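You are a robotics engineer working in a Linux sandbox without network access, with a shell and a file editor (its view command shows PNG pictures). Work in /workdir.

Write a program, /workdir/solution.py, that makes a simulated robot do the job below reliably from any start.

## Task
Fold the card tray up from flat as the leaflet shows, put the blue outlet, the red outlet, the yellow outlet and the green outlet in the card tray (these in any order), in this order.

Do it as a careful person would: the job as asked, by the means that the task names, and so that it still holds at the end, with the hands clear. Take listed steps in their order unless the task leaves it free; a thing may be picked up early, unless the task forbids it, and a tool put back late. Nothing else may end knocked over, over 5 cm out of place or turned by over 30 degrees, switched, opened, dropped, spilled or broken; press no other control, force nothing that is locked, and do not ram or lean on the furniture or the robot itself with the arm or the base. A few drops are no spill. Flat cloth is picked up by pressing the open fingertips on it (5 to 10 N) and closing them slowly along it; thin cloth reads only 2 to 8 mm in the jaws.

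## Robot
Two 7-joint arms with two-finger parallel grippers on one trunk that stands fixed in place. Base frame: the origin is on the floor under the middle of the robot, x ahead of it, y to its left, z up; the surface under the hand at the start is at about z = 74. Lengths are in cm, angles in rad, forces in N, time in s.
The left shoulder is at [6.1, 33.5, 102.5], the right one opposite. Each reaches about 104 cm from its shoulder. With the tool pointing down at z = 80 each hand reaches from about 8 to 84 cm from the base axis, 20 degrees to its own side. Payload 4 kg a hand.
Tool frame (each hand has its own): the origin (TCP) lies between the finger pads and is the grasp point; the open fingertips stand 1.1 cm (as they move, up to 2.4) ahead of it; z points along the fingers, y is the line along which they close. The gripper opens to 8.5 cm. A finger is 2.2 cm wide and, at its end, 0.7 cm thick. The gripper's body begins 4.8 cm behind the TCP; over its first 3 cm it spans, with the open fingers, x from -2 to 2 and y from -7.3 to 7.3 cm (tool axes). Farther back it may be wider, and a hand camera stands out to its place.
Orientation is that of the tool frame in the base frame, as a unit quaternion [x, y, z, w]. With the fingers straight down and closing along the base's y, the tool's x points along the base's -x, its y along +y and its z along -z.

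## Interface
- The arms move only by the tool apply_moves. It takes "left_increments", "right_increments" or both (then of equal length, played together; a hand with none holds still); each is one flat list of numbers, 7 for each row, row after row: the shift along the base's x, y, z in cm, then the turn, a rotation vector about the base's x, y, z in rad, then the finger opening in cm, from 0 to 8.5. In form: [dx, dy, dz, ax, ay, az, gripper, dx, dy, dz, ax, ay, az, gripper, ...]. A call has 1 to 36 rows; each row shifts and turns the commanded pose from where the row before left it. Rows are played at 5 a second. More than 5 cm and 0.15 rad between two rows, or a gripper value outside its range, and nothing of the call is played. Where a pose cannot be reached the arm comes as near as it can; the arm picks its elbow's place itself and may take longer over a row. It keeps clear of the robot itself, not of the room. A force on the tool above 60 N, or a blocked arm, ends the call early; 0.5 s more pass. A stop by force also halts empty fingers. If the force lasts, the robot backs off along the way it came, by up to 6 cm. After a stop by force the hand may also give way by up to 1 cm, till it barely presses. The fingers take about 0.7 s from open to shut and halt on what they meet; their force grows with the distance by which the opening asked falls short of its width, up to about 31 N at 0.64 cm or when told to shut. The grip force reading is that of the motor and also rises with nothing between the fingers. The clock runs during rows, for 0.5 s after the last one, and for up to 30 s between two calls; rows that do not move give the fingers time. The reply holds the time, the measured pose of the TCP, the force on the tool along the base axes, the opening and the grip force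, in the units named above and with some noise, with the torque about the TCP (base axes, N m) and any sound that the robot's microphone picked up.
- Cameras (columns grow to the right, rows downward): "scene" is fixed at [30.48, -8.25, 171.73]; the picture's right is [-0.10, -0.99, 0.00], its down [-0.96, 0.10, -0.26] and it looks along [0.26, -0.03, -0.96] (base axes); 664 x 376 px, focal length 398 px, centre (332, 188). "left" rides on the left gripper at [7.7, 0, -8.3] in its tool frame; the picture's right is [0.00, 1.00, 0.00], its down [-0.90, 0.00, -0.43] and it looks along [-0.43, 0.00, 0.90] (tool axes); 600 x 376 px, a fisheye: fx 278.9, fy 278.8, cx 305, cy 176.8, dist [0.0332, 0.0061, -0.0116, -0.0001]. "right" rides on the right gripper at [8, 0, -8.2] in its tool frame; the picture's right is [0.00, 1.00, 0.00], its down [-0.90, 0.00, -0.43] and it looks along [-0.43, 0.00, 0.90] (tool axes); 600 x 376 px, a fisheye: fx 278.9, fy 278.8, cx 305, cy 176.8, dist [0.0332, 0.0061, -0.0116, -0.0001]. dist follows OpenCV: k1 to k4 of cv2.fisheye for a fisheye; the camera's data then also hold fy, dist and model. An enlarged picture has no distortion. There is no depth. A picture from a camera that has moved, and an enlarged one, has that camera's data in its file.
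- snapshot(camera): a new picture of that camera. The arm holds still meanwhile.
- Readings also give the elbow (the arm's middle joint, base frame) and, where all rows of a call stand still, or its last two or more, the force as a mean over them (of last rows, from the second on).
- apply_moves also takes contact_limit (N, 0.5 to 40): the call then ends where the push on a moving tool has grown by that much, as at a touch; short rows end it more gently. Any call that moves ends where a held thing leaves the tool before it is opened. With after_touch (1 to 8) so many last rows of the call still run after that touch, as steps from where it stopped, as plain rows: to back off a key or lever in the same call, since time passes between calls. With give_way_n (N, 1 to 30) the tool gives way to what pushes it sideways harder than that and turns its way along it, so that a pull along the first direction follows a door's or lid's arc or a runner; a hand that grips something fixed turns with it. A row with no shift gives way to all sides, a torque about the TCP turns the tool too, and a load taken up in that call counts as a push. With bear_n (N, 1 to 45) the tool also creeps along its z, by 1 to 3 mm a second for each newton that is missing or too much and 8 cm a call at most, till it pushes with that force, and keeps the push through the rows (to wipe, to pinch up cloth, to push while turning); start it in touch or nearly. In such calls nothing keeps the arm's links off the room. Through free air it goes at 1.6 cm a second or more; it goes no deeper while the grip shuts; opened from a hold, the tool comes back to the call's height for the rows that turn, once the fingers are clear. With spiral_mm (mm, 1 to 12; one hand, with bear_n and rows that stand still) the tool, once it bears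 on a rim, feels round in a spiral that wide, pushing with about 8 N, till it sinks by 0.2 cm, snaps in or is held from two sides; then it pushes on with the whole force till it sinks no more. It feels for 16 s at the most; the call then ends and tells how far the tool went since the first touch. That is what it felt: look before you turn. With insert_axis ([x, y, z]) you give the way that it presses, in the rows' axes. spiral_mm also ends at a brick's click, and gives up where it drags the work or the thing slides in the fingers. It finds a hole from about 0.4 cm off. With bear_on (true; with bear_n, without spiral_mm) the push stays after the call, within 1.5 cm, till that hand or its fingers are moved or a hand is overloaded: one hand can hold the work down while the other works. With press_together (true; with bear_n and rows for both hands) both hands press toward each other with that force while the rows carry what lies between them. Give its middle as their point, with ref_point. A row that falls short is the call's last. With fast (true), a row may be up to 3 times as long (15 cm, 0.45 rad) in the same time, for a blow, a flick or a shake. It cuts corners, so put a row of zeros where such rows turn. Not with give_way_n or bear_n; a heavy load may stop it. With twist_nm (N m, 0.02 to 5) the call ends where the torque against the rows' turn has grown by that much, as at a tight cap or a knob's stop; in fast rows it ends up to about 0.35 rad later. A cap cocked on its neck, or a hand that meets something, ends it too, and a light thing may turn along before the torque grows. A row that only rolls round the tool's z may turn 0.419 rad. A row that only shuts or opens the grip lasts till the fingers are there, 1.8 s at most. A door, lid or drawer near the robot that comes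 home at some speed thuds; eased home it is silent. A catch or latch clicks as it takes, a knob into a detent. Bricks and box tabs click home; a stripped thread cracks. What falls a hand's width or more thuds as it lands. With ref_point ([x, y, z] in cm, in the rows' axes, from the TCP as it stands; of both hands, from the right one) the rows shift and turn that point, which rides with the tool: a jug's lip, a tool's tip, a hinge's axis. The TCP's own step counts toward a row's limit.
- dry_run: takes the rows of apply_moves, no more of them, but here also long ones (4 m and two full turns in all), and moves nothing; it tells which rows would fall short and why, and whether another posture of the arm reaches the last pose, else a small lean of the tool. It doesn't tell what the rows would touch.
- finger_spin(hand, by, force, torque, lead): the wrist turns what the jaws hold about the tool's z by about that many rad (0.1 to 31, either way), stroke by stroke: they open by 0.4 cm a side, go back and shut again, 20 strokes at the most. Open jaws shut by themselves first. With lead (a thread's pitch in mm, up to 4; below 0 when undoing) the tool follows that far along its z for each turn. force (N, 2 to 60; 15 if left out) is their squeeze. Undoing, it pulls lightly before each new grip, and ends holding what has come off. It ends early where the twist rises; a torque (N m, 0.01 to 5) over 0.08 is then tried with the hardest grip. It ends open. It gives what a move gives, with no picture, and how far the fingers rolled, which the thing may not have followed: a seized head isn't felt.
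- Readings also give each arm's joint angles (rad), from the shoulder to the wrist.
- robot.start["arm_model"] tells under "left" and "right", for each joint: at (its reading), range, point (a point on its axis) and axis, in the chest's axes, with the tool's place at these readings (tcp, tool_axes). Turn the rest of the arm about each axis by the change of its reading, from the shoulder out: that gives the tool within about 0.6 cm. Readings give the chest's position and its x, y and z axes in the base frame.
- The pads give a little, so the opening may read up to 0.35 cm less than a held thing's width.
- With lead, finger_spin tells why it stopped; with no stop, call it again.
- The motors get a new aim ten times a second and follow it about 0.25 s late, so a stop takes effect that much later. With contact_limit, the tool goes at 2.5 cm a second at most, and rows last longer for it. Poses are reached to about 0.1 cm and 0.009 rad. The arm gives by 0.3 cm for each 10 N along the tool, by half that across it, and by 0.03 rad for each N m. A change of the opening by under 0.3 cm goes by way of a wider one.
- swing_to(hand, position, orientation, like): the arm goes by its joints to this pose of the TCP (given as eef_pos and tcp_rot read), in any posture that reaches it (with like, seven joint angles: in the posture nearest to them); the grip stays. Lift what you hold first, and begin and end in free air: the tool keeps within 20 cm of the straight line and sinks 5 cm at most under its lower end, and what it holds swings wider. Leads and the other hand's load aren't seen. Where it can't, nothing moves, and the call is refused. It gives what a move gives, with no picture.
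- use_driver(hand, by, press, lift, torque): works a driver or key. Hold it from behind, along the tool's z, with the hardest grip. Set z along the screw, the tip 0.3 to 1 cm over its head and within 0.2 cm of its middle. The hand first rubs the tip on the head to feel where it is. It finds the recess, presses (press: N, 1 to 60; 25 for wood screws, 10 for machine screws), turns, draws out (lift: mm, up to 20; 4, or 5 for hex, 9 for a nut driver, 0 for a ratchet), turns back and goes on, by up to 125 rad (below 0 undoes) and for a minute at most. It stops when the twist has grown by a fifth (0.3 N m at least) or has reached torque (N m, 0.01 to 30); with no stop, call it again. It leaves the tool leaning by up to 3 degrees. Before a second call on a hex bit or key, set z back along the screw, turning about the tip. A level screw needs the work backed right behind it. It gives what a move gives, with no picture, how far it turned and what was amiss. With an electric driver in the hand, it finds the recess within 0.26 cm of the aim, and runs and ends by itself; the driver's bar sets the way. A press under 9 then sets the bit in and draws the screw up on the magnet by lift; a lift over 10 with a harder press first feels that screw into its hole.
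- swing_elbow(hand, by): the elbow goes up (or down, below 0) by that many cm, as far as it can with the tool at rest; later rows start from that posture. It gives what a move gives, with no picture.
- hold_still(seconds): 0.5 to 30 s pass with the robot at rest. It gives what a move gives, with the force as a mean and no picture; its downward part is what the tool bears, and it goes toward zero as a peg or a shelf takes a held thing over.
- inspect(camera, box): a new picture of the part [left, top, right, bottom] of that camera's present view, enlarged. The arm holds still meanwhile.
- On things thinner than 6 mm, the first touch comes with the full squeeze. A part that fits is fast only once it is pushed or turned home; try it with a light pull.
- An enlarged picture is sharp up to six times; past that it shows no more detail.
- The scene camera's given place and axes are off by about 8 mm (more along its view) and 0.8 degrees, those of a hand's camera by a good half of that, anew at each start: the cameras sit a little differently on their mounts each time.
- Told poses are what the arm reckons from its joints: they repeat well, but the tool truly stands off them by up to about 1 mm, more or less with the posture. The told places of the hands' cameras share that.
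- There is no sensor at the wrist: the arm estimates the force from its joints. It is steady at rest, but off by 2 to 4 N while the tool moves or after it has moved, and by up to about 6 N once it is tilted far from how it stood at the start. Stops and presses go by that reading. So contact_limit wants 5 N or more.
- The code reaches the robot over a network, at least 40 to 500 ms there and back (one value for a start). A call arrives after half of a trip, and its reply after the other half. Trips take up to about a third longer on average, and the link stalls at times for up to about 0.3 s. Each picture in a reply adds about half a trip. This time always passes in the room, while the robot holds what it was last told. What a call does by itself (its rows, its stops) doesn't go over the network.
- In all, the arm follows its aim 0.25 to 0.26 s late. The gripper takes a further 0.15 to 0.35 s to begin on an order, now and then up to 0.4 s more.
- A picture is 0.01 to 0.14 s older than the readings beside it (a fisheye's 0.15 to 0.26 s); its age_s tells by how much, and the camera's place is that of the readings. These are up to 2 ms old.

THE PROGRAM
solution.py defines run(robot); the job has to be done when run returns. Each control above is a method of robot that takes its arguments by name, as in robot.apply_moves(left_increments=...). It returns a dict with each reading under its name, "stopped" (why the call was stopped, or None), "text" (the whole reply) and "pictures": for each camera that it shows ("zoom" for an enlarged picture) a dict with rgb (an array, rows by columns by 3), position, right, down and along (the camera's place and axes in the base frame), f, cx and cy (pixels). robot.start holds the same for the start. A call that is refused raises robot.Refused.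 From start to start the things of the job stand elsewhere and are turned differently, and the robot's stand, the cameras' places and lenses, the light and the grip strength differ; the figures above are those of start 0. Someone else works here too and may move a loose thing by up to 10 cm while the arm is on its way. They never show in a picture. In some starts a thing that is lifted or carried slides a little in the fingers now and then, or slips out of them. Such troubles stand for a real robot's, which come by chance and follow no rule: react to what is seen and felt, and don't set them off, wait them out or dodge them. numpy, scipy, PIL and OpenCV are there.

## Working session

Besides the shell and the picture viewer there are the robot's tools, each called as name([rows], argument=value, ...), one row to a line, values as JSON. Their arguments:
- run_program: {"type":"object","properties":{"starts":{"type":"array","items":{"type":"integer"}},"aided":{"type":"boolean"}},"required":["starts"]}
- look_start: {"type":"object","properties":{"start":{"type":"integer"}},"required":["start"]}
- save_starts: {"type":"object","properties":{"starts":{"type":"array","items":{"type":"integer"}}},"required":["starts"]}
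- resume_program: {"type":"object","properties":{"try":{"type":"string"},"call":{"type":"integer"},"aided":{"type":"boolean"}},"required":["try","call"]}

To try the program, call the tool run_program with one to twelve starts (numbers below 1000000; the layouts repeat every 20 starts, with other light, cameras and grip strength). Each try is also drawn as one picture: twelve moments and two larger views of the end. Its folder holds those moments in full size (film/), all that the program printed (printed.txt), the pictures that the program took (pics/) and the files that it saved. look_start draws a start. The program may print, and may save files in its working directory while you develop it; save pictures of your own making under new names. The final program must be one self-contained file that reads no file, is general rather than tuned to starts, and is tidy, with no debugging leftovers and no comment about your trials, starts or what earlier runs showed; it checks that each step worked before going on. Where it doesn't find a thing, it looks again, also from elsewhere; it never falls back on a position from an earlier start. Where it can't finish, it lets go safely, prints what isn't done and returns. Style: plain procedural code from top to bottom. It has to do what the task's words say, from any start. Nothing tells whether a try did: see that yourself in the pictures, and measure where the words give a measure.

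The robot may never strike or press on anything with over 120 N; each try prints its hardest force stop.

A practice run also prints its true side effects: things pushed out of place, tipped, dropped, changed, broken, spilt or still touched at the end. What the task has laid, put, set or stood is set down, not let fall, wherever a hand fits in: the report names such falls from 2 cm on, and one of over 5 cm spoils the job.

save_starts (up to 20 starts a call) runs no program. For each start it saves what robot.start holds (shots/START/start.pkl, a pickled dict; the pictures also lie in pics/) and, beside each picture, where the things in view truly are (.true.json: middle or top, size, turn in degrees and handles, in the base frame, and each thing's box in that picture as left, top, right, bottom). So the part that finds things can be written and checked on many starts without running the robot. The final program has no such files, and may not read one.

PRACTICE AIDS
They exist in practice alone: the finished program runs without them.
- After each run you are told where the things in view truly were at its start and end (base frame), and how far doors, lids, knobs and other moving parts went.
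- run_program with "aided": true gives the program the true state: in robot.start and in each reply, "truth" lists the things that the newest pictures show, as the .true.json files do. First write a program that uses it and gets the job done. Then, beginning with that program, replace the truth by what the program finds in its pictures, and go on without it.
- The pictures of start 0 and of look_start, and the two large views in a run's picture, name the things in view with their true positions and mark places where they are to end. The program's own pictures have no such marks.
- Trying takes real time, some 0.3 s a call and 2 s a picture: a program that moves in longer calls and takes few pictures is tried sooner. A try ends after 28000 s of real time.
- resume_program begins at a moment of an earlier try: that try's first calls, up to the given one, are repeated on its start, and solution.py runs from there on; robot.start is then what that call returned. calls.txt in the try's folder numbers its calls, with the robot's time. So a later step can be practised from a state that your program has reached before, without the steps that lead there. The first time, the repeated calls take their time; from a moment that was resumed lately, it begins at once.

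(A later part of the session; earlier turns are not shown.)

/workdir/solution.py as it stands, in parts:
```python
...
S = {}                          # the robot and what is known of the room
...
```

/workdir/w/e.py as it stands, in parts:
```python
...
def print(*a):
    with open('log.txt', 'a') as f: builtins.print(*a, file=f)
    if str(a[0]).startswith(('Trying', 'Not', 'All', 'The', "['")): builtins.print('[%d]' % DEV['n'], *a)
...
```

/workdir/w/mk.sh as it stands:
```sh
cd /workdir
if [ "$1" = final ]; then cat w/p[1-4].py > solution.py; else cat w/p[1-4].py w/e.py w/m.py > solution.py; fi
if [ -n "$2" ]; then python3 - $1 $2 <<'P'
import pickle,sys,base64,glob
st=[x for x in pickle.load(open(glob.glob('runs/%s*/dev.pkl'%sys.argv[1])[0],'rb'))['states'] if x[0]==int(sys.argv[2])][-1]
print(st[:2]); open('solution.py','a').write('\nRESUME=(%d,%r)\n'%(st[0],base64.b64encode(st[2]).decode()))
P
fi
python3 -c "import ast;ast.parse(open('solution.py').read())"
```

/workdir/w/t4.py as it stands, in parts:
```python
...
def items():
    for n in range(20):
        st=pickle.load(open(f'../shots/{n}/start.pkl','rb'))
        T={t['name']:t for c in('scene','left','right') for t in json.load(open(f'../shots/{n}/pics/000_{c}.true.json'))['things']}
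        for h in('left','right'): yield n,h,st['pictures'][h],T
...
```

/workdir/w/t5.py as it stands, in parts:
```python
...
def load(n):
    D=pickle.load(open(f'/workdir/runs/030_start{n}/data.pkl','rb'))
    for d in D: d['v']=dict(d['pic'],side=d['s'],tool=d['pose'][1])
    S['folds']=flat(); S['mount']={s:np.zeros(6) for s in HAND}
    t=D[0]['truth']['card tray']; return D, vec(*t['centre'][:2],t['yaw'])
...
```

```bash
cd /workdir; cat w/p4.py w/e.py w/m.py
```

```text
# ------------------------------------------------------ finding the outlets

# Hue, its spread and least saturation of each lid.
COLOURS = {'blue': (232, 16, 0.3), 'red': (2, 14, 0.35), 'yellow': (48, 8, 0.55),
           'green': (137, 30, 0.2)}
MIDDLE, HALF = vec(60, 5), 55           # the square in which outlets are sought
LID, PLATE, BODY = 5.8, 4.45, 5.0       # heights of lid and cover plate; width
SCREW = 1.9                             # from the plate's middle, along each side


def balanced(view):
    """A picture with its colour cast taken out."""
    rgb = view['rgb'].astype(np.float32)
    greys = rgb[(rgb.min(2) > 0.7 * rgb.max(2)) & (rgb.max(2) > 50)]
    tint = np.median(greys / greys.mean(1, keepdims=True), 0) if len(greys) else 1
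    return rgb / tint


def painted(rgb, colour):
    hue, saturation, value = cv2.split(cv2.cvtColor(rgb / 255, cv2.COLOR_RGB2HSV))
    middle, spread, least = COLOURS[colour]
    near = abs((hue - middle + 180) % 360 - 180) < spread
    return (near & (saturation > least) & (value > 0.08)).astype(np.float32)


def grid(half, scale):
    """The points of a level map as x + iy from its middle."""
    line = np.arange(-half * scale, half * scale + 1) / scale
    return line + 1j * line[:, None]


def best_lid(rgb, colour, scale):
    """The point of a level map that looks most like a lid with its white label."""
    def mean(image, zone):
        return cv2.filter2D(image, -1, zone / zone.sum(), borderType=cv2.BORDER_CONSTANT)

    radius = abs(grid(2, scale))
    ring, label = (radius > 1.05) & (radius < 1.75), radius < 0.6
    pale = rgb.min(2) + 5
    score = (mean(painted(rgb, colour), ring) ** 2
             * (1 - mean(pale, ring) / mean(pale, label)).clip(0))
    _, top, _, spot = cv2.minMaxLoc(score)
    return top, (vec(*spot) - (len(rgb) - 1) / 2) / scale


def note_outlets(view):
    """Record the places of the outlets that stand in a view."""
    rgb = level_map(view, balanced(view), MIDDLE, HALF, 4, LID)
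    for colour in COLOURS:
        score, spot = best_lid(rgb, colour, 4)
        if score > 0.3:
            S['outlets'][colour] = MIDDLE + spot


def patches(view, colour):
    """Where a view shows as much of a colour as an outlet has, standing or not."""
    mask = painted(level_map(view, balanced(view), MIDDLE, HALF, 4, 4.5), colour)
    _, _, sizes, spots = cv2.connectedComponentsWithStats(mask.astype(np.uint8))
    return [MIDDLE - HALF + spot / 4 for spot, area in zip(spots, sizes[:, 4] / 16)
            if 1.5 < area < 45]


def measure_outlet(view, colour):
    """Middle of an outlet in an enlarged view, and the yaw of the axis on which its
    cable gland lies: square to the screws, and across the label's lettering."""
    image, guess = balanced(view), S['outlets'][colour]
    score, spot = best_lid(level_map(view, image, guess, 5, 10, LID), colour, 10)
    if score < 0.45:
        return None
    points = grid(1, 40)
    pale = level_map(view, image, guess + spot, 1, 40, LID).min(2)
    white = pale > (np.percentile(pale, 10) + np.percentile(pale, 90)) / 2
    disc = cv2.convexHull(cv2.findNonZero((white & (abs(points) < 1)).astype(np.uint8)))
    centre = vec(*cv2.minEnclosingCircle(disc)[0]) / 40 - 1
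    letters = points[~white & (abs(points - centre @ [1, 1j]) < 0.6)]
    if not len(letters):
        return None
    lettering = np.angle(((letters - letters.mean()) ** 2).sum(), deg=True) / 2
    middle = guess + spot + centre
    plate = painted(level_map(view, image, middle, 4, 15, PLATE), colour)

    def fit(yaw):
        points = grid(4, 15) * np.exp(-1j * np.radians(yaw))
        x, y = abs(points.real), abs(points.imag)
        screws = np.hypot(x - SCREW, y - SCREW) < 0.3
        return ((plate - 0.5) * ((np.maximum(x, y) < BODY / 2) - 4 * screws)).sum()

    return np.r_[middle, max(lettering + np.arange(-40, 41), key=fit) + 90]


def measure_fallen(view, colour):
    """Place of an outlet that lies on its side with its lid toward v, from the shape
    of its coloured end in a close view and in those of the survey."""
    def prism(section, *ends):
        return np.array([(u, v, BODY / 2 + z) for u, z in section for v in ends])

    def shape(view, place):
        behind = from_base(view['position'], place)[1] < 1.15
        return drawing(view, place, parts[::-1] if behind else parts, 9, 8)

    def maps(views, place, reach):
        return [painted(level_map(view, balanced(view), place, 9 + reach, 8), colour) - 0.4
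                for view in views]

    square = list(product((-BODY / 2, BODY / 2), repeat=2))
    disc = [(1.95 * cos(a), 1.95 * sin(a)) for a in range(0, 360, 30)]
    parts = [(prism(square, -2.9, 1.15), 0), (prism(square, 1.15, 1.55), 1),
             (prism(disc, 1.55, 2.8), 1)]
    place = np.r_[S['outlets'][colour], 0]
    for views, reach, turns in (([view] * 2 + S['views'], 5, np.arange(0, 360, 10)),
                                ([view], 2, np.arange(-14, 15, 2)),
                                ([view], 1, np.arange(-3, 4))):
        place = search(views, maps(views, place, reach), shape, place, turns, 8)[1]
    seen, drawn = maps([view], place, 0)[0] > 0, shape(view, place) > 0
    return place if (seen & drawn).sum() > 0.5 * (seen | drawn).sum() else None


def examine(s, colour):
    """Place (x, y, yaw) of an outlet near the hand, and whether it has fallen over."""
    view = look(s)
    note_outlets(view)
    lid = vec(*S['outlets'][colour], TABLE + LID)
    pixel = project(view, lid)
    half = 5.5 * view['f'] / np.linalg.norm(lid - view['position'])
    box = np.clip([pixel - half, pixel + half], 0, view['rgb'].shape[1::-1])
    place = measure_outlet(look(s, box.astype(int).ravel().tolist()), colour)
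    fallen = place is None and colour in S['handled']
    if fallen:
        place = measure_fallen(view, colour)
    if place is None:
        raise Trouble('the %s outlet is not where the hand looks' % colour)
    S['outlets'][colour] = place[:2]
    return place, fallen


# ------------------------------------------------------ stowing the outlets

# They fit in two by two with their glands lengthwise, and there is room for the
# fingers only at their ends: so each is held by its upper part, above the gland.
SLOTS = [(4.3, 3.1), (-4.3, 3.1), (4.3, -3.1), (-4.3, -3.1)]
WIDE = 6.6                              # opening that clears an outlet
CARRY = 9.0                             # height that clears the tray's walls


def holding(place, axes, height, grip, spot=(0, 0)):
    """Hand pose for an outlet that stands, or hangs that high, at a spot of a frame."""
    tip = vec(*spot, 4.6 + height) + 1.2 * axes[:, 2]
    return (*at(tip, axes, BODY, place)[:2], grip)


def heading(s, spot):
    """Direction from a shoulder to a spot, counted like the camera's azimuth."""
    x, y = spot[:2] - SHOULDER[s][:2]
    return np.degrees(np.arctan2(s * y, x))


def choose_grip(place):
    """The hand, and its axes in the outlet's frame, that reach it most upright with
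    the wrist off its ends and the camera short of the leaflet behind."""
    options = []
    for s, camera, lean, roll in product(HAND, (V, -V), range(-28, 29, 4), (0, -8, 8)):
        axes = turn(V, roll) @ turn(U, lean) @ tool_axes(-Z, camera)
        tcp, tool, _ = holding(place, axes, CARRY, WIDE)
        span = np.linalg.norm(tcp - WRIST * tool[:, 2] - SHOULDER[s])
        ahead = (tool @ vec(11, 0, -9.5))[0] + 3 * abs(tool[0, 1])
        if 3 < azimuth(s, tool) - heading(s, place) < 186:
            cost = (abs(lean) + 3 * abs(roll) + 0.1 * span
                    + 30 * max(span - FAR - 1, 0) + 10 * max(ahead - 9, 0))
            options.append((cost, s, axes))
    return min(options, key=lambda option: option[0])[1:]


def approach(colour):
    """Bring an open hand over an outlet, turned to suit it, till it is seen to stay."""
    spot = S['outlets'][colour]
    s = 1 if spot[1] < 0 else -1
    place = np.r_[spot, s * (heading(s, spot) + 75)]
    hand = None
    for _ in range(6):
        s, axes = choose_grip(place)
        if s != hand:
            park(-s)
            rise(s, 17)
            swing(s, holding(place, axes, CARRY + 2, WIDE))
        else:
            go(s, [holding(place, axes, 5.5, WIDE)])
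            settle(s)
        seen, fallen = examine(s, colour)
        change = np.r_[seen[:2] - place[:2], ((seen[2] - place[2] + 90) % 180 - 90) / 10]
        place = np.r_[seen[:2], place[2] + 10 * change[2]]
        if s == hand and np.linalg.norm(change) < 0.8:
            return s, place, axes, fallen
        hand = s
    raise Trouble('the %s outlet does not stay in its place' % colour)


def lower(s, target):
    """Go down till a touch that lasts. Tell how far above the target that was."""
    for _ in range(4):
        height = pose(s)[0][2]
        if not go(s, [target], step=0.3, contact_limit=6) or pose(s)[0][2] > height - 0.4:
            break
        if pose(s)[0][2] < target[0][2] + 1.2:
            break
    return pose(s)[0][2] - target[0][2]


def set_grip(s, grip):
    go(s, [(*S['aim'][s][:2], grip)] * 8)


def let_go(s):
    """Open the fingers round an outlet that stands, and draw them up past it."""
    S['load'] = None
    settle(s)
    set_grip(s, WIDE - 0.2)
    shift(s, 6 * Z, step=1)
    rise(s, 17)


def in_tray(spot):
    return np.all(abs(from_base(vec(*spot, TABLE), S['tray'])[:2]) < (9.5, 6.5))


def free_slot(colour):
    """The slot with most room from the other outlets in the tray."""
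    others = {**S['stowed'], **{
        other: from_base(vec(*spot, TABLE), S['tray'])[:2]
        for other, spot in S['outlets'].items() if other != colour and in_tray(spot)}}
    return max(map(np.array, SLOTS), key=lambda slot: min(
        [4.5] + [abs(spot - slot).max() for spot in others.values()]))


def stow(colour):
    s, place, axes, fallen = approach(colour)
    extra = 0.4 * fallen                # on its side, its gland may lie that much higher
    if lower(s, holding(place, axes, extra, WIDE)) > 0.6:
        raise Trouble('the fingers do not pass down beside the %s outlet' % colour)
    S['handled'][colour] = place[:2]
    set_grip(s, 0)
    if abs(opening(s) - BODY) > 0.6:
        raise Trouble('the %s outlet is not squarely between the fingers' % colour)
    S['load'] = (s, holding(place, axes, extra, 0))
    shift(s, CARRY * Z, step=1.5)

    # The pads have set the outlet square to them; take the nearer way round.
    axes = tool_axes(axes[:, 2] * [0, 1, 1], axes[:, 0] * [0, 1, 1])
    axes = max((axes, turn(Z, 180) @ axes), key=lambda axes: np.sum(
        turn(Z, S['tray'][2]) @ axes * pose(s)[1]))
    locate_tray(s, lambda lift: holding(S['tray'], axes, extra + CARRY + lift, 0))
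    slot = free_slot(colour)
    go(s, [holding(S['tray'], axes, extra + CARRY, 0, slot)], step=2)
    if abs(opening(s) - BODY) > 1.2:
        raise Trouble('the %s outlet is no longer in the fingers' % colour)
    if lower(s, holding(S['tray'], axes, extra + CARD - 0.8, 0, slot)) > 2.8:
        raise Trouble('the %s outlet does not reach the floor of the tray' % colour)
    let_go(s)
    S['stowed'][colour] = slot
    check_tray(s, V * np.sign(axes[1, 0]))


def check_tray(s, camera):
    """See that all the outlets put in the tray are there."""
    view = locate_tray(s, lambda lift: at(vec(0, 0, 20 + lift) - 3 * camera,
                                          tool_axes(-Z, camera), 8.5))
    missing = [colour for colour in S['stowed']
               if not any(map(in_tray, patches(view, colour)))]
    for colour in missing:
        del S['stowed'][colour]
    if missing:
        raise Trouble('the %s outlet is not to be seen in the tray' % missing[0])


def stow_next(attempt):
    """Stow one more outlet: first one that has slipped, else the farthest."""
    left = [colour for colour in COLOURS if colour not in S['stowed']]
    for colour in left:
        if colour in S['handled'] and colour not in S['outlets']:
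            spots = [spot for view in S['views'] for spot in patches(view, colour)]
            midway = (S['handled'][colour] + S['tray'][:2]) / 2
            if spots:
                S['outlets'][colour] = min(spots, key=lambda p: np.linalg.norm(p - midway))
    seen = [colour for colour in left if colour in S['outlets']]
    if not seen:
        raise Trouble('the %s outlet is nowhere to be seen' % left[0])
    seen.sort(key=lambda colour: (colour not in S['handled'], -S['outlets'][colour][0]))
    stow(seen[attempt // 2 % len(seen)])


# ------------------------------------------------------------ the whole job

def clear_hands():
    """Put back what is held, let go of the card and lift both hands."""
    if S['load']:
        s, (tcp, axes, _) = S['load']
        S['load'] = None
        settle(s)
        if opening(s) > BODY / 2:
            shift(s, max(tcp[2] + CARRY - pose(s)[0][2], 0) * Z)
            go(s, [(tcp + CARRY * Z, axes, 0)], step=2)
            lower(s, (tcp - 0.8 * Z, axes, 0))
            let_go(s)
    for s in HAND:
        settle(s)
        if pose(s)[0][2] < TABLE + 16:
            set_grip(s, min(max(opening(s) + 1.5, 3), 8.5))
            rise(s, 17)


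def work_left():
    """The next step, and what is still to be done in words."""
    words = ['fold the ' + job for job, _ in jobs_left()] + [
        'put in the %s outlet' % colour for colour in COLOURS if colour not in S['stowed']]
    if S['table'] is None:
        return calibrate, words
    return fold_next if jobs_left() else stow_next, words


def begin(robot):
    S.update(robot=robot, now=robot.start, clicks=0, presses=dict.fromkeys(HAND, 0),
             load=None, tray=None, table=None, outlets={}, handled={}, stowed={},
             mount={s: np.zeros(6) for s in HAND})
    S['aim'] = {s: (*pose(s), 8.5) for s in HAND}
    S['folds'] = {(part, s): 0 for part in ('wall', 'end', 'top') for s in HAND}
    S['folds'].update({('ear', s, w): 0 for s in HAND for w in HAND})


def work(lost):
    """Go through the steps. After a trouble, start afresh from a survey."""
    attempt = troubles = 0
    while work_left()[1] and attempt < 5 and troubles < 14:
        try:
            if lost:
                clear_hands()
                survey()
                if jobs_left():
                    for s in HAND:
                        withdraw(s)
                lost = False
                continue
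            work_left()[0](attempt)
            attempt = 0
        except (Trouble, S['robot'].Refused) as trouble:
            print('Trying again, since', trouble)
            lost, attempt, troubles = True, attempt + 1, troubles + 1


def run(robot):
    begin(robot)
    work(True)
    try:
        clear_hands()
        for s in HAND:
            park(s)
    except (Trouble, robot.Refused) as trouble:
        print('The hands could not be parked, since', trouble)
    print('Not done: ' + '; '.join(work_left()[1]) if work_left()[1] else 'All done.')


# ======================================================== dev harness
import pickle, base64, traceback, time
np.set_printoptions(suppress=True, precision=2, linewidth=200)
RESUME = None
import builtins
def print(*a):
    with open('log.txt', 'a') as f: builtins.print(*a, file=f)
    if str(a[0]).startswith(('Trying', 'Not', 'All', 'The', "['")): builtins.print('[%d]' % DEV['n'], *a)
DEV = dict(n=0, T={}, fresh=set(), views=[], states=[], F=0)
class Proxy:
    def __init__(s, r): s.r = r; s.start = r.start; s.Refused = r.Refused; s.take(r.start)
    def take(s, x):
        DEV['fresh'] = {t['name'] for t in x.get('truth') or []}
        for t in x.get('truth') or []: DEV['T'][t['name']] = t
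    def __getattr__(s, k):
        def f(**a):
            DEV['n'] += 1
            x = getattr(s.r, k)(**a); s.take(x)
            if x.get('stopped') and 'as much as' not in x['stopped']: print('   [%d] STOP' % DEV['n'], x['stopped'][:90])
            F = [np.linalg.norm(x.get(h + '_ft_force', 0)) for h in ('left', 'right')]
            if max(F) > 46: print('   [%d] force' % DEV['n'], x['left_ft_force'], x['right_ft_force'])
            for l in x['text'].split('\n'):
                if l.startswith('heard') or 'out of reach' in l or 'fell short' in l: print('   [%d]' % DEV['n'], l[:150])
            return x
        return f
def short(n): return ''.join(w[0] for w in n.split()[2:]).upper()
def truth_line():
    T = DEV['T']; t = T.get('card tray')
    if not t: return ''
    e = S['tray'] - vec(*t['centre'][:2], t['yaw']); e[2] = (e[2] + 90) % 180 - 90
    return 'err%s%s ' % (e.round(2).tolist(), '' if 'card tray' in DEV['fresh'] else '?') + ' '.join('%s=%.0f' % (short(n), T[n]['now']) for n in sorted(T) if 'now' in T[n] and n in DEV['fresh'] and abs(T[n]['now']) > 0.5)
def wrap(name, before=None, after=None):
    f = globals()[name]
    def g(*a, **k):
        if before: before(*a, **k)
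        r = f(*a, **k)
        if after: after(r, *a, **k)
        return r
    globals()[name] = g
def keep(v, *a, **k):
    DEV['views'].append(dict(v, n=DEV['n'], truth=dict(DEV['T']), folds=dict(S['folds']), tray=S['tray'], mount=dict(S['mount']), rgb=cv2.imencode('.png', v['rgb'])[1]))
def check(label):
    DEV['states'].append((DEV['n'], label, pickle.dumps({k: v for k, v in S.items() if k not in ('robot', 'now', 'views')})))
    print('== [%d] t=%.0f' % (DEV['n'], S['now']['clock']), label)
wrap('look', after=keep)
wrap('locate_tray', after=lambda r, s, v: print('  see%+d' % s, S['tray'].round(1).tolist(), truth_line()))
wrap('fold_angle', after=lambda r, v, h, a: print('   angle', h, r))
wrap('calibrate', after=lambda r, a: print('  cal', S['mount'][1], S['mount'][-1], truth_line()))
for nm in ('fold_wall', 'fold_ears', 'close_end', 'raise_end', 'roll_end', 'stow'):
    if nm in globals(): wrap(nm, before=lambda *a, nm=nm: check(nm + str(a if nm != 'make_room' else a[0][0])))
wrap('pinch_wall', after=lambda r, *a: print('   pinch', opening(a[0])))
wrap('pin', after=lambda r, s, *a: print('   pinned', fingertips(-s), np.round(S['now'][HAND[-s] + '_joint angles'], 1).tolist()))
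def offs(r, s, *a, **k):
    d = pose(s)[0] - S['aim'][s][0]
    if np.linalg.norm(d) > 0.45: print('   [%d] off%+d' % (DEV['n'], s), (d @ turn(Z, S['tray'][2])).round(1), 'F', (vec(*S['now'][HAND[s] + '_ft_force']) @ turn(Z, S['tray'][2])).round(0))
if 0: wrap('go', after=offs)
def truth_outlets(view):
    for c in COLOURS:
        if c + ' outlet' in DEV['T']: S['outlets'][c] = vec(*DEV['T'][c + ' outlet']['centre'][:2])
final_run = globals().get('run')
def run(robot):
    robot = Proxy(robot)
    try:
        begin(robot)
        if RESUME:
            DEV['n'] = RESUME[0]; S.update(pickle.loads(base64.b64decode(RESUME[1])))
        dev_main(robot)
    except Exception:
        e = traceback.format_exc().split('\n'); print([l.split(' in ')[-1] for l in e if 'File' in l], e[-2])
    pickle.dump(dict(views=DEV['views'], states=DEV['states']), open('dev.pkl', 'wb'))
def angles(s):
    T = DEV['T']; side = HAND[s]
    g = lambda n: T.get('card tray ' + n, {}).get('now', float('nan'))
    return 'O%.0f S%.0f I%.0f ears %.0f %.0f walls %.0f %.0f' % tuple(g(n) for n in (side + ' outer wall', side + ' wall top', side + ' inner wall', side + ' front ear', side + ' back ear', 'front wall', 'back wall'))
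def trace(on=True):
    plain = go
    def stepped(s, way, *a, **k):
        if DEV.get('inside') or 'contact_limit' in k: return plain(s, way, *a, **k)
        DEV['inside'] = 1
        for i, p in enumerate(way):
            if i + 1 < len(way) and np.allclose(way[i + 1][0], p[0]): continue
            r = plain(s, [p] * sum(np.allclose(q[0], p[0]) for q in way), *a, **k)
            print('  [%d] tip' % DEV['n'], fingertips(s).round(1)[[0, 2]], 'g%.2f' % opening(s), 'F', (vec(*S['now'][HAND[s] + '_ft_force']) @ turn(Z, S['tray'][2])).round(0)[[0, 2]], angles(s))
        DEV['inside'] = 0
        return r
    globals()['go'] = stepped

def true_body(c):
    t = DEV['T'].get(c + ' outlet')
    return None if not t else np.r_[vec(*t['centre'][:2]) + 0.6 * vec(-sin(t['yaw']), cos(t['yaw'])), t['yaw'] + 90, t['centre'][2], t.get('tilt', 0)]
def exam(r, s, c):
    t = true_body(c); r, fallen = r
    if fallen: print('  fallen', DEV['T'].get(c + ' outlet'))
    print('  exam', c, s, r.round(1).tolist(), '' if t is None else 'err %s %.1f' % ((r[:2] - t[:2]).round(2).tolist(), (r[2] - t[2] + 90) % 180 - 90), 'q7 %.1f' % S['now'][HAND[s] + '_joint angles'][6])
wrap('examine', after=exam)
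wrap('lower', after=lambda r, s, t: print('   [%d] lower %.2f g%.2f' % (DEV['n'], r, opening(s)), S['now'][HAND[s] + '_ft_force']))
def dev_main(robot):
    lost = not RESUME
    #SPECIAL
    work(lost)
    clear_hands()
    for s in HAND: park(s)
    print('Not done:', work_left()[1])
```

```bash
cd /workdir; cat runs/041_start60/log.txt | cut -c1-260; ls runs/041_start60 runs/041_start60/pics
```

```text
== [378] t=984 stow('yellow',)
  fallen {'name': 'yellow outlet', 'centre': [55.9, -27.8, 76.5], 'size': [5.0, 6.2, 5.8], 'yaw': 102.0, 'tilt': 90, 'foot_top_z': [74.0, 79.0]}
  exam yellow 1 [56.4, -28.1, 326.0] err [1.1, -0.22] -46.0 q7 2.2
  fallen {'name': 'yellow outlet', 'centre': [55.9, -27.8, 76.5], 'size': [5.0, 6.2, 5.8], 'yaw': 102.0, 'tilt': 90, 'foot_top_z': [74.0, 79.0]}
  exam yellow 1 [56.7, -28.1, 325.0] err [1.35, -0.22] -47.0 q7 0.3
   [392] lower -0.07 g6.64 [2.9, 0.8, 1.5]
  see+1 [49.4, 0.3, -75.7] err[-0.06, -0.25, 0.33] BW=87 FW=86 LFE=90 LIW=92 LOW=90 LWT=87 RFE=90 RIW=93 ROW=90 RWT=86
   [399] lower 0.80 g5.00 [3.0, 0.1, 1.6]
  see+1 [49.5, 0.5, -75.4] err[-0.04, -0.13, 0.58] BW=87 FW=86 LFE=90 LIW=92 LOW=90 LWT=87 RFE=90 RIW=93 ROW=90 RWT=86
== [405] t=1043 stow('red',)
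  exam red 1 [71.4, -10.6, 177.8] err [0.09, -0.11] -0.2 q7 2.7
  exam red 1 [71.4, -10.7, 178.6] err [0.05, -0.17] 0.6 q7 1.0
   [417] lower -0.05 g6.59 [1.4, 1.9, 1.6]
  see+1 [49.4, 0.3, -75.6] err[-0.07, -0.26, 0.37] BW=87 FW=86 LIW=92 LOW=90 LWT=87 RBE=90 RFE=90 RIW=93 ROW=90 RWT=86
   [425] lower 5.72 g5.00 [1.7, -0.2, 1.1]
Trying again, since the red outlet does not reach the floor of the tray
   [428] lower 0.71 g5.00 [1.2, 0.8, 0.5]
== [439] t=1123 stow('red',)
  exam red 1 [71.4, -10.4, 178.6] err [0.04, -0.03] -0.4 q7 2.7
  exam red 1 [71.4, -10.5, 178.2] err [0.0, -0.09] -0.8 q7 1.0
   [453] lower -0.06 g6.59 [2.1, 0.0, 0.9]
  see+1 [49.4, 0.5, -75.6] err[-0.11, -0.07, 0.37] BW=87 FW=86 LIW=92 LOW=90 LWT=87 RBE=90 RFE=90 RIW=93 ROW=90 RWT=86
   [460] lower 0.83 g5.00 [1.4, 0.9, 1.4]
  see+1 [49.4, 0.5, -75.7] err[-0.06, -0.1, 0.34] BW=87 FW=86 LFE=90 LIW=92 LOW=90 LWT=87 RFE=90 RIW=93 ROW=90 RWT=86
== [466] t=1178 stow('blue',)
  exam blue -1 [69.7, 12.0, 45.9] err [0.01, -0.11] -0.1 q7 2.6
  exam blue -1 [69.6, 12.0, 45.5] err [-0.08, -0.1] -0.5 q7 0.1
   [480] lower -0.13 g6.59 [3.9, 0.7, 1.9]
  see-1 [49.4, 0.4, -75.6] err[-0.08, -0.24, 0.35] BW=87 FW=86 LFE=90 LIW=92 LOW=90 LWT=87 RFE=90 RIW=93 ROW=90 RWT=86
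   [487] lower 0.74 g5.00 [2.2, 1.2, 2.9]
  see-1 [49.4, 0.5, -75.5] err[-0.1, -0.12, 0.5] BW=87 FW=86 LFE=90 LIW=92 LOW=90 LWT=87 RFE=90 RIW=93 ROW=90 RWT=86
Not done: []
runs/041_start60:
calls.txt
dev.pkl
film
film.png
log.txt
pics
printed.txt
solution.py

runs/041_start60/pics:
413_right.json
413_right.png
415_left.json
415_left.png
421_right.json
421_right.png
423_left.json
423_left.png
429_right.json
429_right.png
431_left.json
431_left.png
438_right.json
438_right.png
440_zoom.json
440_zoom.png
443_right.json
443_right.png
445_zoom.json
445_zoom.png
451_right.json
451_right.png
460_right.json
460_right.png
464_right.json
464_right.png
466_zoom.json
466_zoom.png
469_right.json
469_right.png
471_zoom.json
471_zoom.png
477_right.json
477_right.png
493_right.json
493_right.png
495_left.json
495_left.png
501_right.json
501_right.png
503_zoom.json
503_zoom.png
506_right.json
506_right.png
508_zoom.json
508_zoom.png
514_right.json
514_right.png
523_right.json
523_right.png
529_left.json
529_left.png
531_zoom.json
531_zoom.png
534_left.json
534_left.png
536_zoom.json
536_zoom.png
543_left.json
543_left.png
551_left.json
551_left.png
```

```bash
cd /workdir; cat w/grid.py | head -20; python3 w/grid.py w/a.png 3 runs/041_start60/pics/{440_zoom,445_zoom,443_right,451_right,460_right,477_right,514_right,523_right,551_left}.png; cat runs/041_start60/calls.txt | sed -n '375,430p' | cut -c1-200
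```

```text
import sys,cv2,numpy as np
out=sys.argv[1]; n=int(sys.argv[2]); fs=sys.argv[3:]
ims=[cv2.imread(f) for f in fs]
H=max(i.shape[0] for i in ims); W=max(i.shape[1] for i in ims)
o=[]
for f,i in zip(fs,ims):
    c=np.zeros((H,W,3),np.uint8); c[:i.shape[0],:i.shape[1]]=i
    cv2.putText(c,f.split('/')[-1],(5,16),0,0.5,(0,0,255),1); o.append(c)
while len(o)%n: o.append(np.zeros((H,W,3),np.uint8))
cv2.imwrite(out,np.vstack([np.hstack(o[i:i+n]) for i in range(0,len(o),n)]))
375 981.7 s hold_still
376 982.1 s snapshot
377 983.6 s hold_still
378 984.0 s snapshot
379 989.2 s swing_to
380 990.3 s apply_moves
381 993.9 s swing_to
382 995.4 s apply_moves
383 996.8 s hold_still
384 997.1 s snapshot
385 998.8 s hold_still
386 999.2 s inspect
387 1004.5 s apply_moves
388 1005.8 s hold_still
389 1006.2 s snapshot
390 1007.9 s hold_still
391 1008.3 s inspect
392 1014.0 s apply_moves
393 1017.0 s apply_moves
394 1019.1 s apply_moves
395 1022.0 s apply_moves
396 1023.3 s hold_still
397 1023.7 s snapshot
398 1026.4 s apply_moves
399 1033.5 s apply_moves
400 1037.0 s apply_moves
401 1039.1 s apply_moves
402 1040.3 s apply_moves
403 1041.8 s apply_moves
404 1043.1 s hold_still
405 1043.5 s snapshot
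406 1055.1 s swing_to
407 1056.6 s apply_moves
408 1058.0 s hold_still
409 1058.4 s snapshot
410 1060.1 s hold_still
411 1060.5 s inspect
412 1064.2 s apply_moves
413 1065.5 s hold_still
414 1065.9 s snapshot
415 1067.6 s hold_still
416 1067.9 s inspect
417 1072.9 s apply_moves
418 1075.7 s apply_moves
419 1077.8 s apply_moves
420 1080.8 s apply_moves
421 1082.2 s hold_still
422 1082.6 s snapshot
423 1084.7 s apply_moves
424 1088.5 s apply_moves
425 1090.0 s apply_moves
426 1091.4 s apply_moves
427 1094.8 s apply_moves
428 1102.4 s apply_moves
429 1105.3 s apply_moves
430 1107.4 s apply_moves
```

View /workdir/w/a.png

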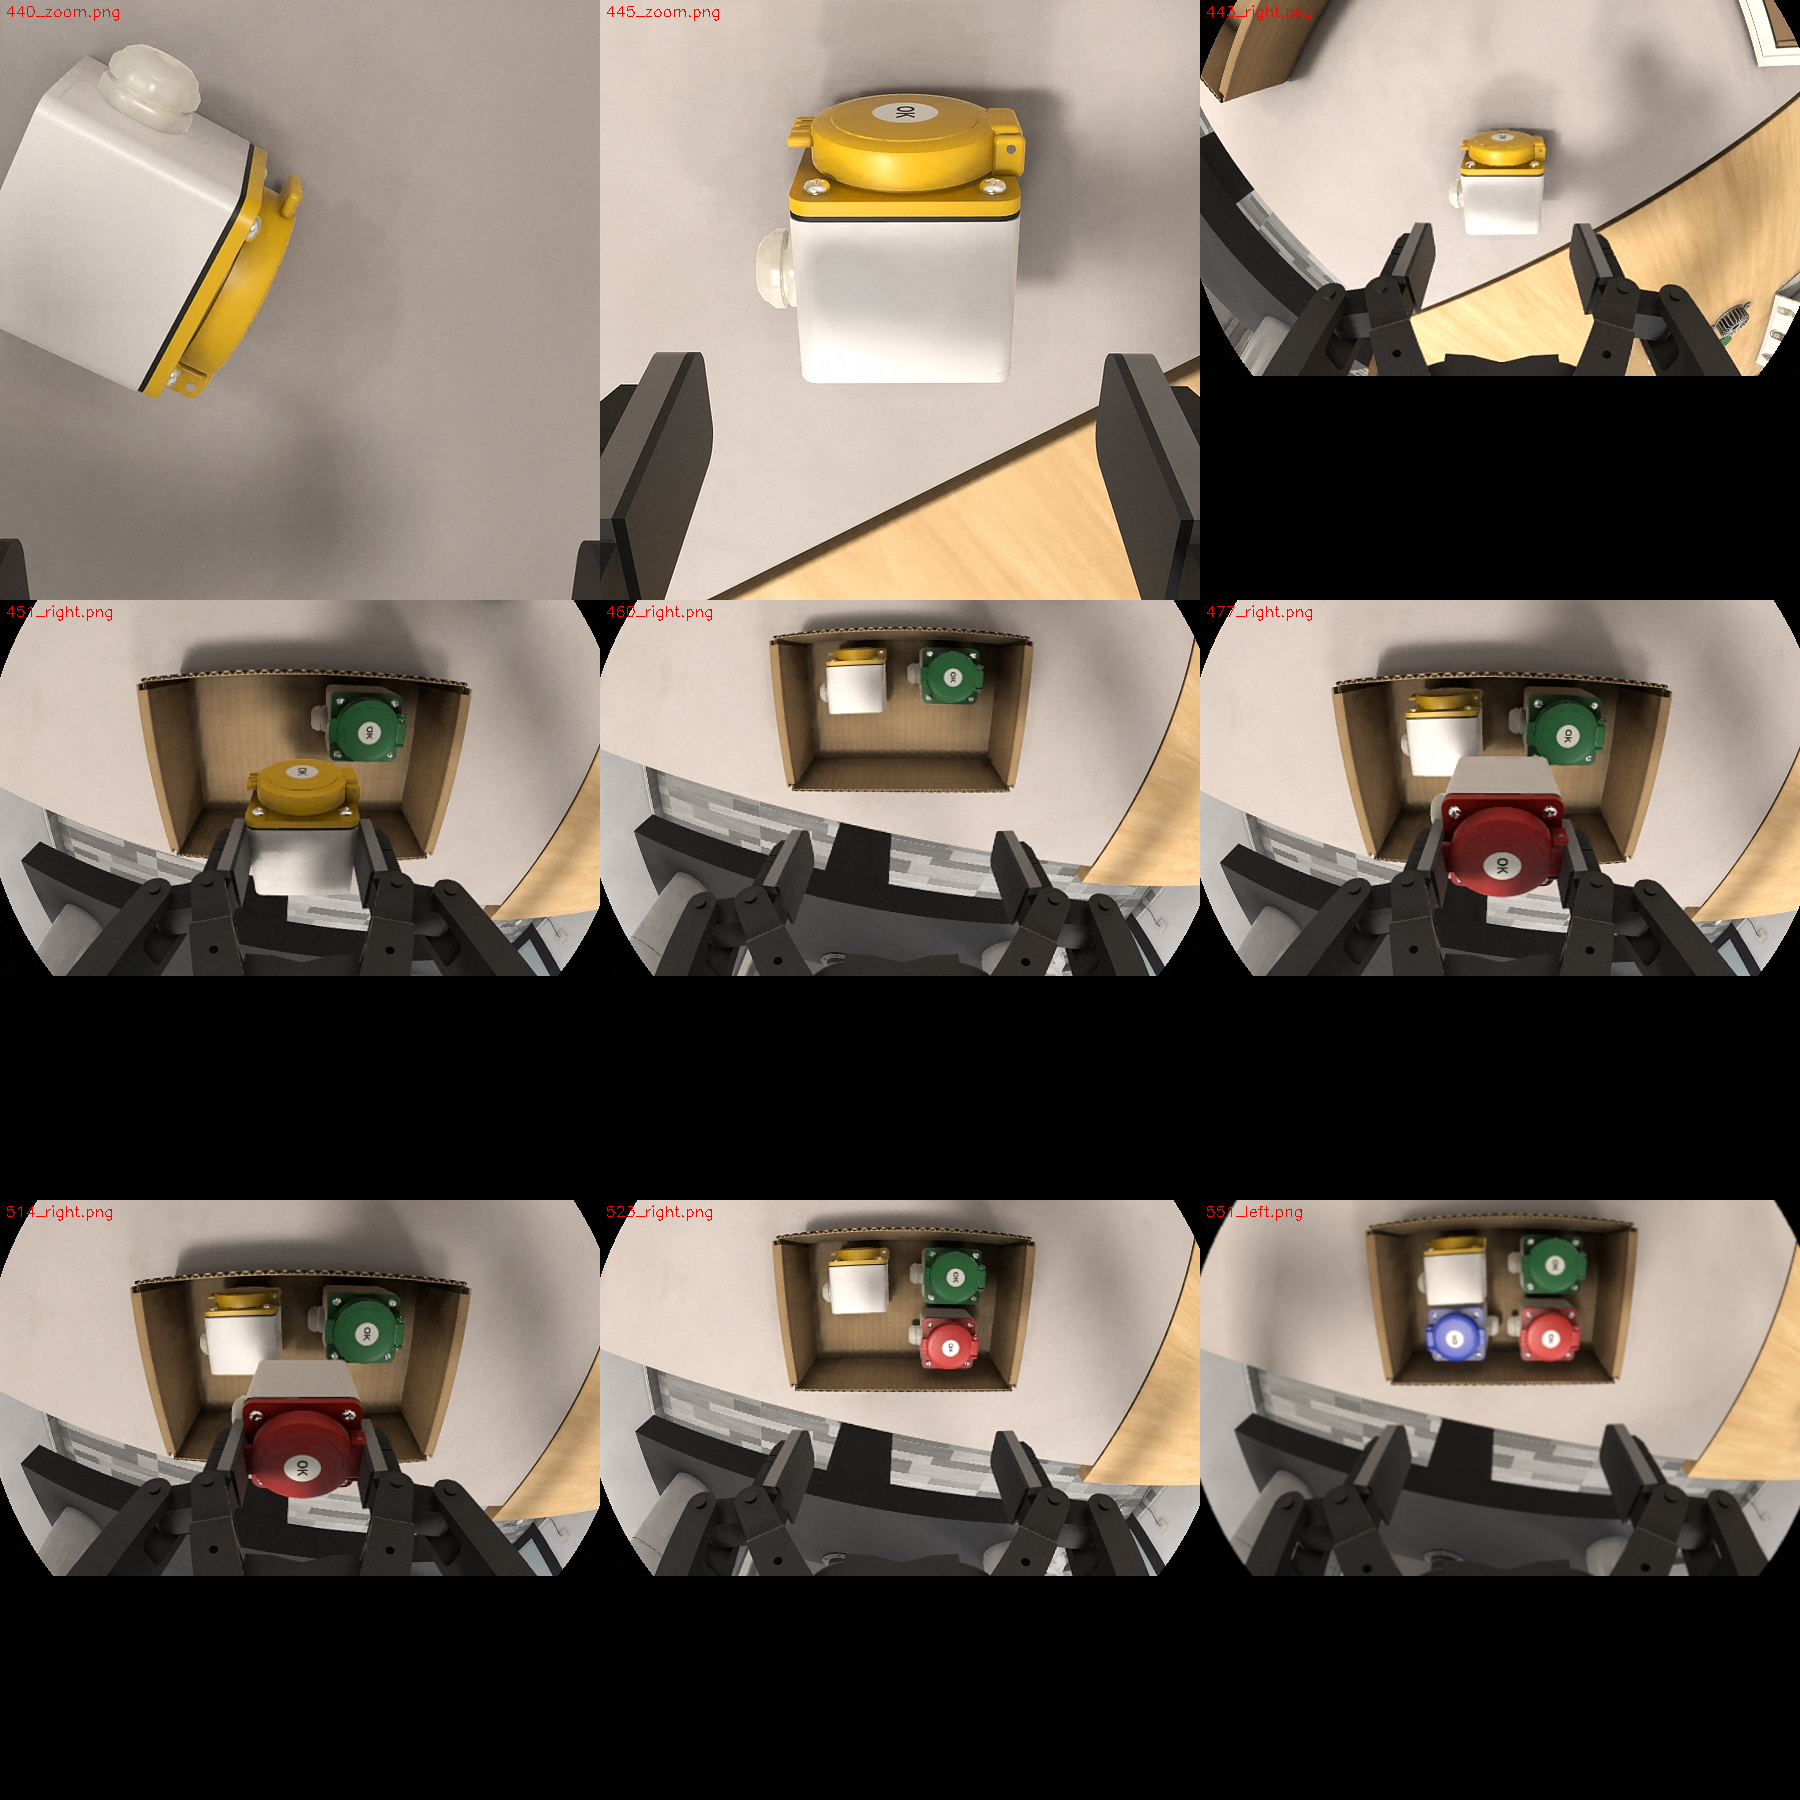

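```bash
cd /workdir; python3 - <<'P'
import pickle,numpy as np
d=pickle.load(open('runs/041_start60/dev.pkl','rb'))
for n,l,s in d['states']:
    s=pickle.loads(s); print(n,l,s['stowed'],{k:v.round(1) for k,v in s['outlets'].items()},s['tray'].round(1))
for v in d['views']:
    print(v['n'],{k:(t['centre'],t['yaw']) for k,t in v['truth'].items() if 'outlet' in k and k[0] in 'gyr'})
P
ls runs/041_start60/film; cat w/dv.py
```

```text
378 stow('yellow',) {'green': array([4.3, 3.1])} {'blue': array([69.8, 12. ]), 'red': array([ 71.5, -10.8]), 'green': array([53.8, -3.2]), 'yellow': array([ 57.2, -24.6])} [ 49.5   0.5 -75.2]
405 stow('red',) {'green': array([4.3, 3.1]), 'yellow': array([-4.3,  3.1])} {'blue': array([69.8, 12. ]), 'red': array([ 71.2, -10.5]), 'green': array([53.8, -3. ]), 'yellow': array([47.2, -3. ])} [ 49.5   0.5 -75.4]
439 stow('red',) {'green': array([4.3, 3.1]), 'yellow': array([-4.3,  3.1])} {'blue': array([69.8, 12. ]), 'red': array([ 71.5, -10.5]), 'green': array([53.8, -3.2])} [ 49.4   0.3 -75.6]
466 stow('blue',) {'green': array([4.3, 3.1]), 'yellow': array([-4.3,  3.1]), 'red': array([ 4.3, -3.1])} {'blue': array([69.8, 12. ]), 'red': array([47.5, -4.5]), 'green': array([53.8, -3. ])} [ 49.4   0.5 -75.7]
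360 {'red outlet': ([70.7, -10.5, 76.9], -92.0), 'yellow outlet': ([55.9, -27.8, 76.5], 102.0), 'green outlet': ([53.5, -2.3, 77.2], -165.0)}
362 {'red outlet': ([70.7, -10.5, 76.9], -92.0), 'yellow outlet': ([55.9, -27.8, 76.5], 102.0), 'green outlet': ([53.5, -2.3, 77.2], -165.0)}
368 {'red outlet': ([70.7, -10.5, 76.9], -92.0), 'yellow outlet': ([55.9, -27.8, 76.5], 102.0), 'green outlet': ([53.5, -2.3, 77.2], -165.0)}
370 {'red outlet': ([70.7, -10.5, 76.9], -92.0), 'yellow outlet': ([55.9, -27.8, 76.5], 102.0), 'green outlet': ([53.5, -2.3, 77.2], -165.0)}
376 {'red outlet': ([70.7, -10.5, 76.9], -92.0), 'yellow outlet': ([55.9, -27.8, 76.5], 102.0), 'green outlet': ([53.5, -2.3, 77.2], -165.0)}
378 {'red outlet': ([70.7, -10.5, 76.9], -92.0), 'yellow outlet': ([55.9, -27.8, 76.5], 102.0), 'green outlet': ([53.5, -2.3, 77.2], -165.0)}
384 {'red outlet': ([70.7, -10.5, 76.9], -92.0), 'yellow outlet': ([55.9, -27.8, 76.5], 102.0), 'green outlet': ([53.5, -2.3, 77.2], -165.0)}
386 {'red outlet': ([70.7, -10.5, 76.9], -92.0), 'yellow outlet': ([55.9, -27.8, 76.5], 102.0), 'green outlet': ([53.5, -2.3, 77.2], -165.0)}
389 {'red outlet': ([70.7, -10.5, 76.9], -92.0), 'yellow outlet': ([55.9, -27.8, 76.5], 102.0), 'green outlet': ([53.5, -2.3, 77.2], -165.0)}
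391 {'red outlet': ([70.7, -10.5, 76.9], -92.0), 'yellow outlet': ([55.9, -27.8, 76.5], 102.0), 'green outlet': ([53.5, -2.3, 77.2], -165.0)}
397 {'red outlet': ([70.7, -10.5, 76.9], -92.0), 'yellow outlet': ([49.1, 1.1, 85.5], 168.0), 'green outlet': ([53.5, -2.3, 77.2], -165.0)}
405 {'red outlet': ([70.7, -10.5, 76.9], -92.0), 'yellow outlet': ([51.0, 5.8, 76.8], 26.0), 'green outlet': ([53.5, -2.3, 77.2], -165.0)}
409 {'red outlet': ([70.7, -10.5, 76.9], -92.0), 'yellow outlet': ([51.0, 5.8, 76.8], 26.0), 'green outlet': ([53.5, -2.3, 77.2], -165.0)}
411 {'red outlet': ([70.7, -10.5, 76.9], -92.0), 'yellow outlet': ([51.0, 5.8, 76.8], 26.0), 'green outlet': ([53.5, -2.3, 77.2], -165.0)}
414 {'red outlet': ([70.7, -10.5, 76.9], -92.0), 'yellow outlet': ([51.0, 5.8, 76.8], 26.0), 'green outlet': ([53.5, -2.3, 77.2], -165.0)}
416 {'red outlet': ([70.7, -10.5, 76.9], -92.0), 'yellow outlet': ([51.0, 5.8, 76.8], 26.0), 'green outlet': ([53.5, -2.3, 77.2], -165.0)}
422 {'red outlet': ([49.7, 1.1, 86.0], -165.0), 'yellow outlet': ([51.0, 5.8, 76.8], 26.0), 'green outlet': ([53.5, -2.3, 77.2], -165.0)}
437 {'red outlet': ([70.8, -10.4, 76.9], -91.0), 'yellow outlet': ([51.0, 5.8, 76.8], 7.0), 'green outlet': ([53.5, -2.3, 77.2], -165.0)}
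439 {'red outlet': ([70.8, -10.4, 76.9], -91.0), 'yellow outlet': ([51.0, 5.8, 76.8], 7.0), 'green outlet': ([53.5, -2.3, 77.2], -165.0)}
445 {'red outlet': ([70.8, -10.4, 76.9], -91.0), 'yellow outlet': ([51.0, 5.8, 76.8], 7.0), 'green outlet': ([53.5, -2.3, 77.2], -165.0)}
447 {'red outlet': ([70.8, -10.4, 76.9], -91.0), 'yellow outlet': ([51.0, 5.8, 76.8], 7.0), 'green outlet': ([53.5, -2.3, 77.2], -165.0)}
450 {'red outlet': ([70.8, -10.4, 76.9], -91.0), 'yellow outlet': ([51.0, 5.8, 76.8], 7.0), 'green outlet': ([53.5, -2.3, 77.2], -165.0)}
452 {'red outlet': ([70.8, -10.4, 76.9], -91.0), 'yellow outlet': ([51.0, 5.8, 76.8], 7.0), 'green outlet': ([53.5, -2.3, 77.2], -165.0)}
458 {'red outlet': ([49.3, 1.0, 85.8], -165.0), 'yellow outlet': ([51.0, 5.8, 76.8], 7.0), 'green outlet': ([53.5, -2.3, 77.2], -165.0)}
466 {'red outlet': ([47.3, -3.8, 77.2], -165.0), 'yellow outlet': ([51.0, 5.8, 76.8], 25.0), 'green outlet': ([53.5, -2.3, 77.2], -165.0)}
472 {'red outlet': ([47.3, -3.8, 77.2], -165.0), 'yellow outlet': ([51.0, 5.8, 76.8], 25.0), 'green outlet': ([53.5, -2.3, 77.2], -165.0)}
474 {'red outlet': ([47.3, -3.8, 77.2], -165.0), 'yellow outlet': ([51.0, 5.8, 76.8], 25.0), 'green outlet': ([53.5, -2.3, 77.2], -165.0)}
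477 {'red outlet': ([47.3, -3.8, 77.2], -165.0), 'yellow outlet': ([51.0, 5.8, 76.8], 25.0), 'green outlet': ([53.5, -2.3, 77.2], -165.0)}
479 {'red outlet': ([47.3, -3.8, 77.2], -165.0), 'yellow outlet': ([51.0, 5.8, 76.8], 25.0), 'green outlet': ([53.5, -2.3, 77.2], -165.0)}
485 {'red outlet': ([47.3, -3.8, 77.2], -165.0), 'yellow outlet': ([51.0, 5.8, 76.8], 25.0), 'green outlet': ([53.5, -2.3, 77.2], -165.0)}
493 {'red outlet': ([47.3, -3.8, 77.2], -165.0), 'yellow outlet': ([51.0, 5.8, 76.8], 28.0), 'green outlet': ([53.5, -2.3, 77.2], -165.0)}
00_0s.png
01_51s.png
02_87s.png
03_132s.png
04_192s.png
05_271s.png
06_444s.png
07_614s.png
08_800s.png
09_935s.png
10_1102s.png
11_1257s.png
import pickle,glob,sys
exec(''.join(open(f'/workdir/w/p{i}.py').read() for i in (1,2,3,4)))
np.set_printoptions(suppress=True,precision=2,linewidth=200)
def views(run):
    V_=pickle.load(open(glob.glob(f'/workdir/runs/{run}*/dev.pkl')[0],'rb'))['views']
    for v in V_: v['rgb']=cv2.imdecode(v['rgb'],1); v.pop('card',None)
    return V_
def use(v): S.update(folds=dict(v['folds']),tray=v['tray'],mount=v['mount'])
def draw(v,k=1):
    im=cv2.resize(v['rgb'][:,:,::-1].copy(),None,fx=k,fy=k)
    if S['tray'] is not None:
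      for c,known in panels(S['folds']):
        P=to_base(c,S['tray']); ring=cv2.convexHull(cast(P,eye(v)[0]).astype(np.float32),returnPoints=False).ravel()
        pts=np.vstack([np.linspace(P[i],P[j],8) for i,j in zip(ring,np.roll(ring,-1))])
        cv2.polylines(im,[((project(v,pts)+.5)*k).astype(np.int32)],True,(255,0,0) if known else (0,0,255),1)
    cv2.putText(im,str(v['n']),(40,20),0,0.6,(0,0,255),2)
    return im
def sheet(ims,cols=2,out='/workdir/w/a.png'):
    ims=[cv2.resize(i,ims[0].shape[1::-1]) for i in ims]
    while len(ims)%cols: ims.append(0*ims[0])
    cv2.imwrite(out,np.vstack([np.hstack(ims[i:i+cols]) for i in range(0,len(ims),cols)]))
```

```bash
cd /workdir; python3 - <<'P'
s=open('w/p4.py').read()
s=s.replace("""    S['stowed'][colour] = slot
    check_tray""","""    S['stowed'][colour] = slot
    del S['outlets'][colour]
    check_tray""")
open('w/p4.py','w').write(s)
P
sh w/mk.sh; tail -8 solution.py
```

```text
wrap('lower', after=lambda r, s, t: print('   [%d] lower %.2f g%.2f' % (DEV['n'], r, opening(s)), S['now'][HAND[s] + '_ft_force']))
def dev_main(robot):
    lost = not RESUME
    #SPECIAL
    work(lost)
    clear_hands()
    for s in HAND: park(s)
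    print('Not done:', work_left()[1])
```

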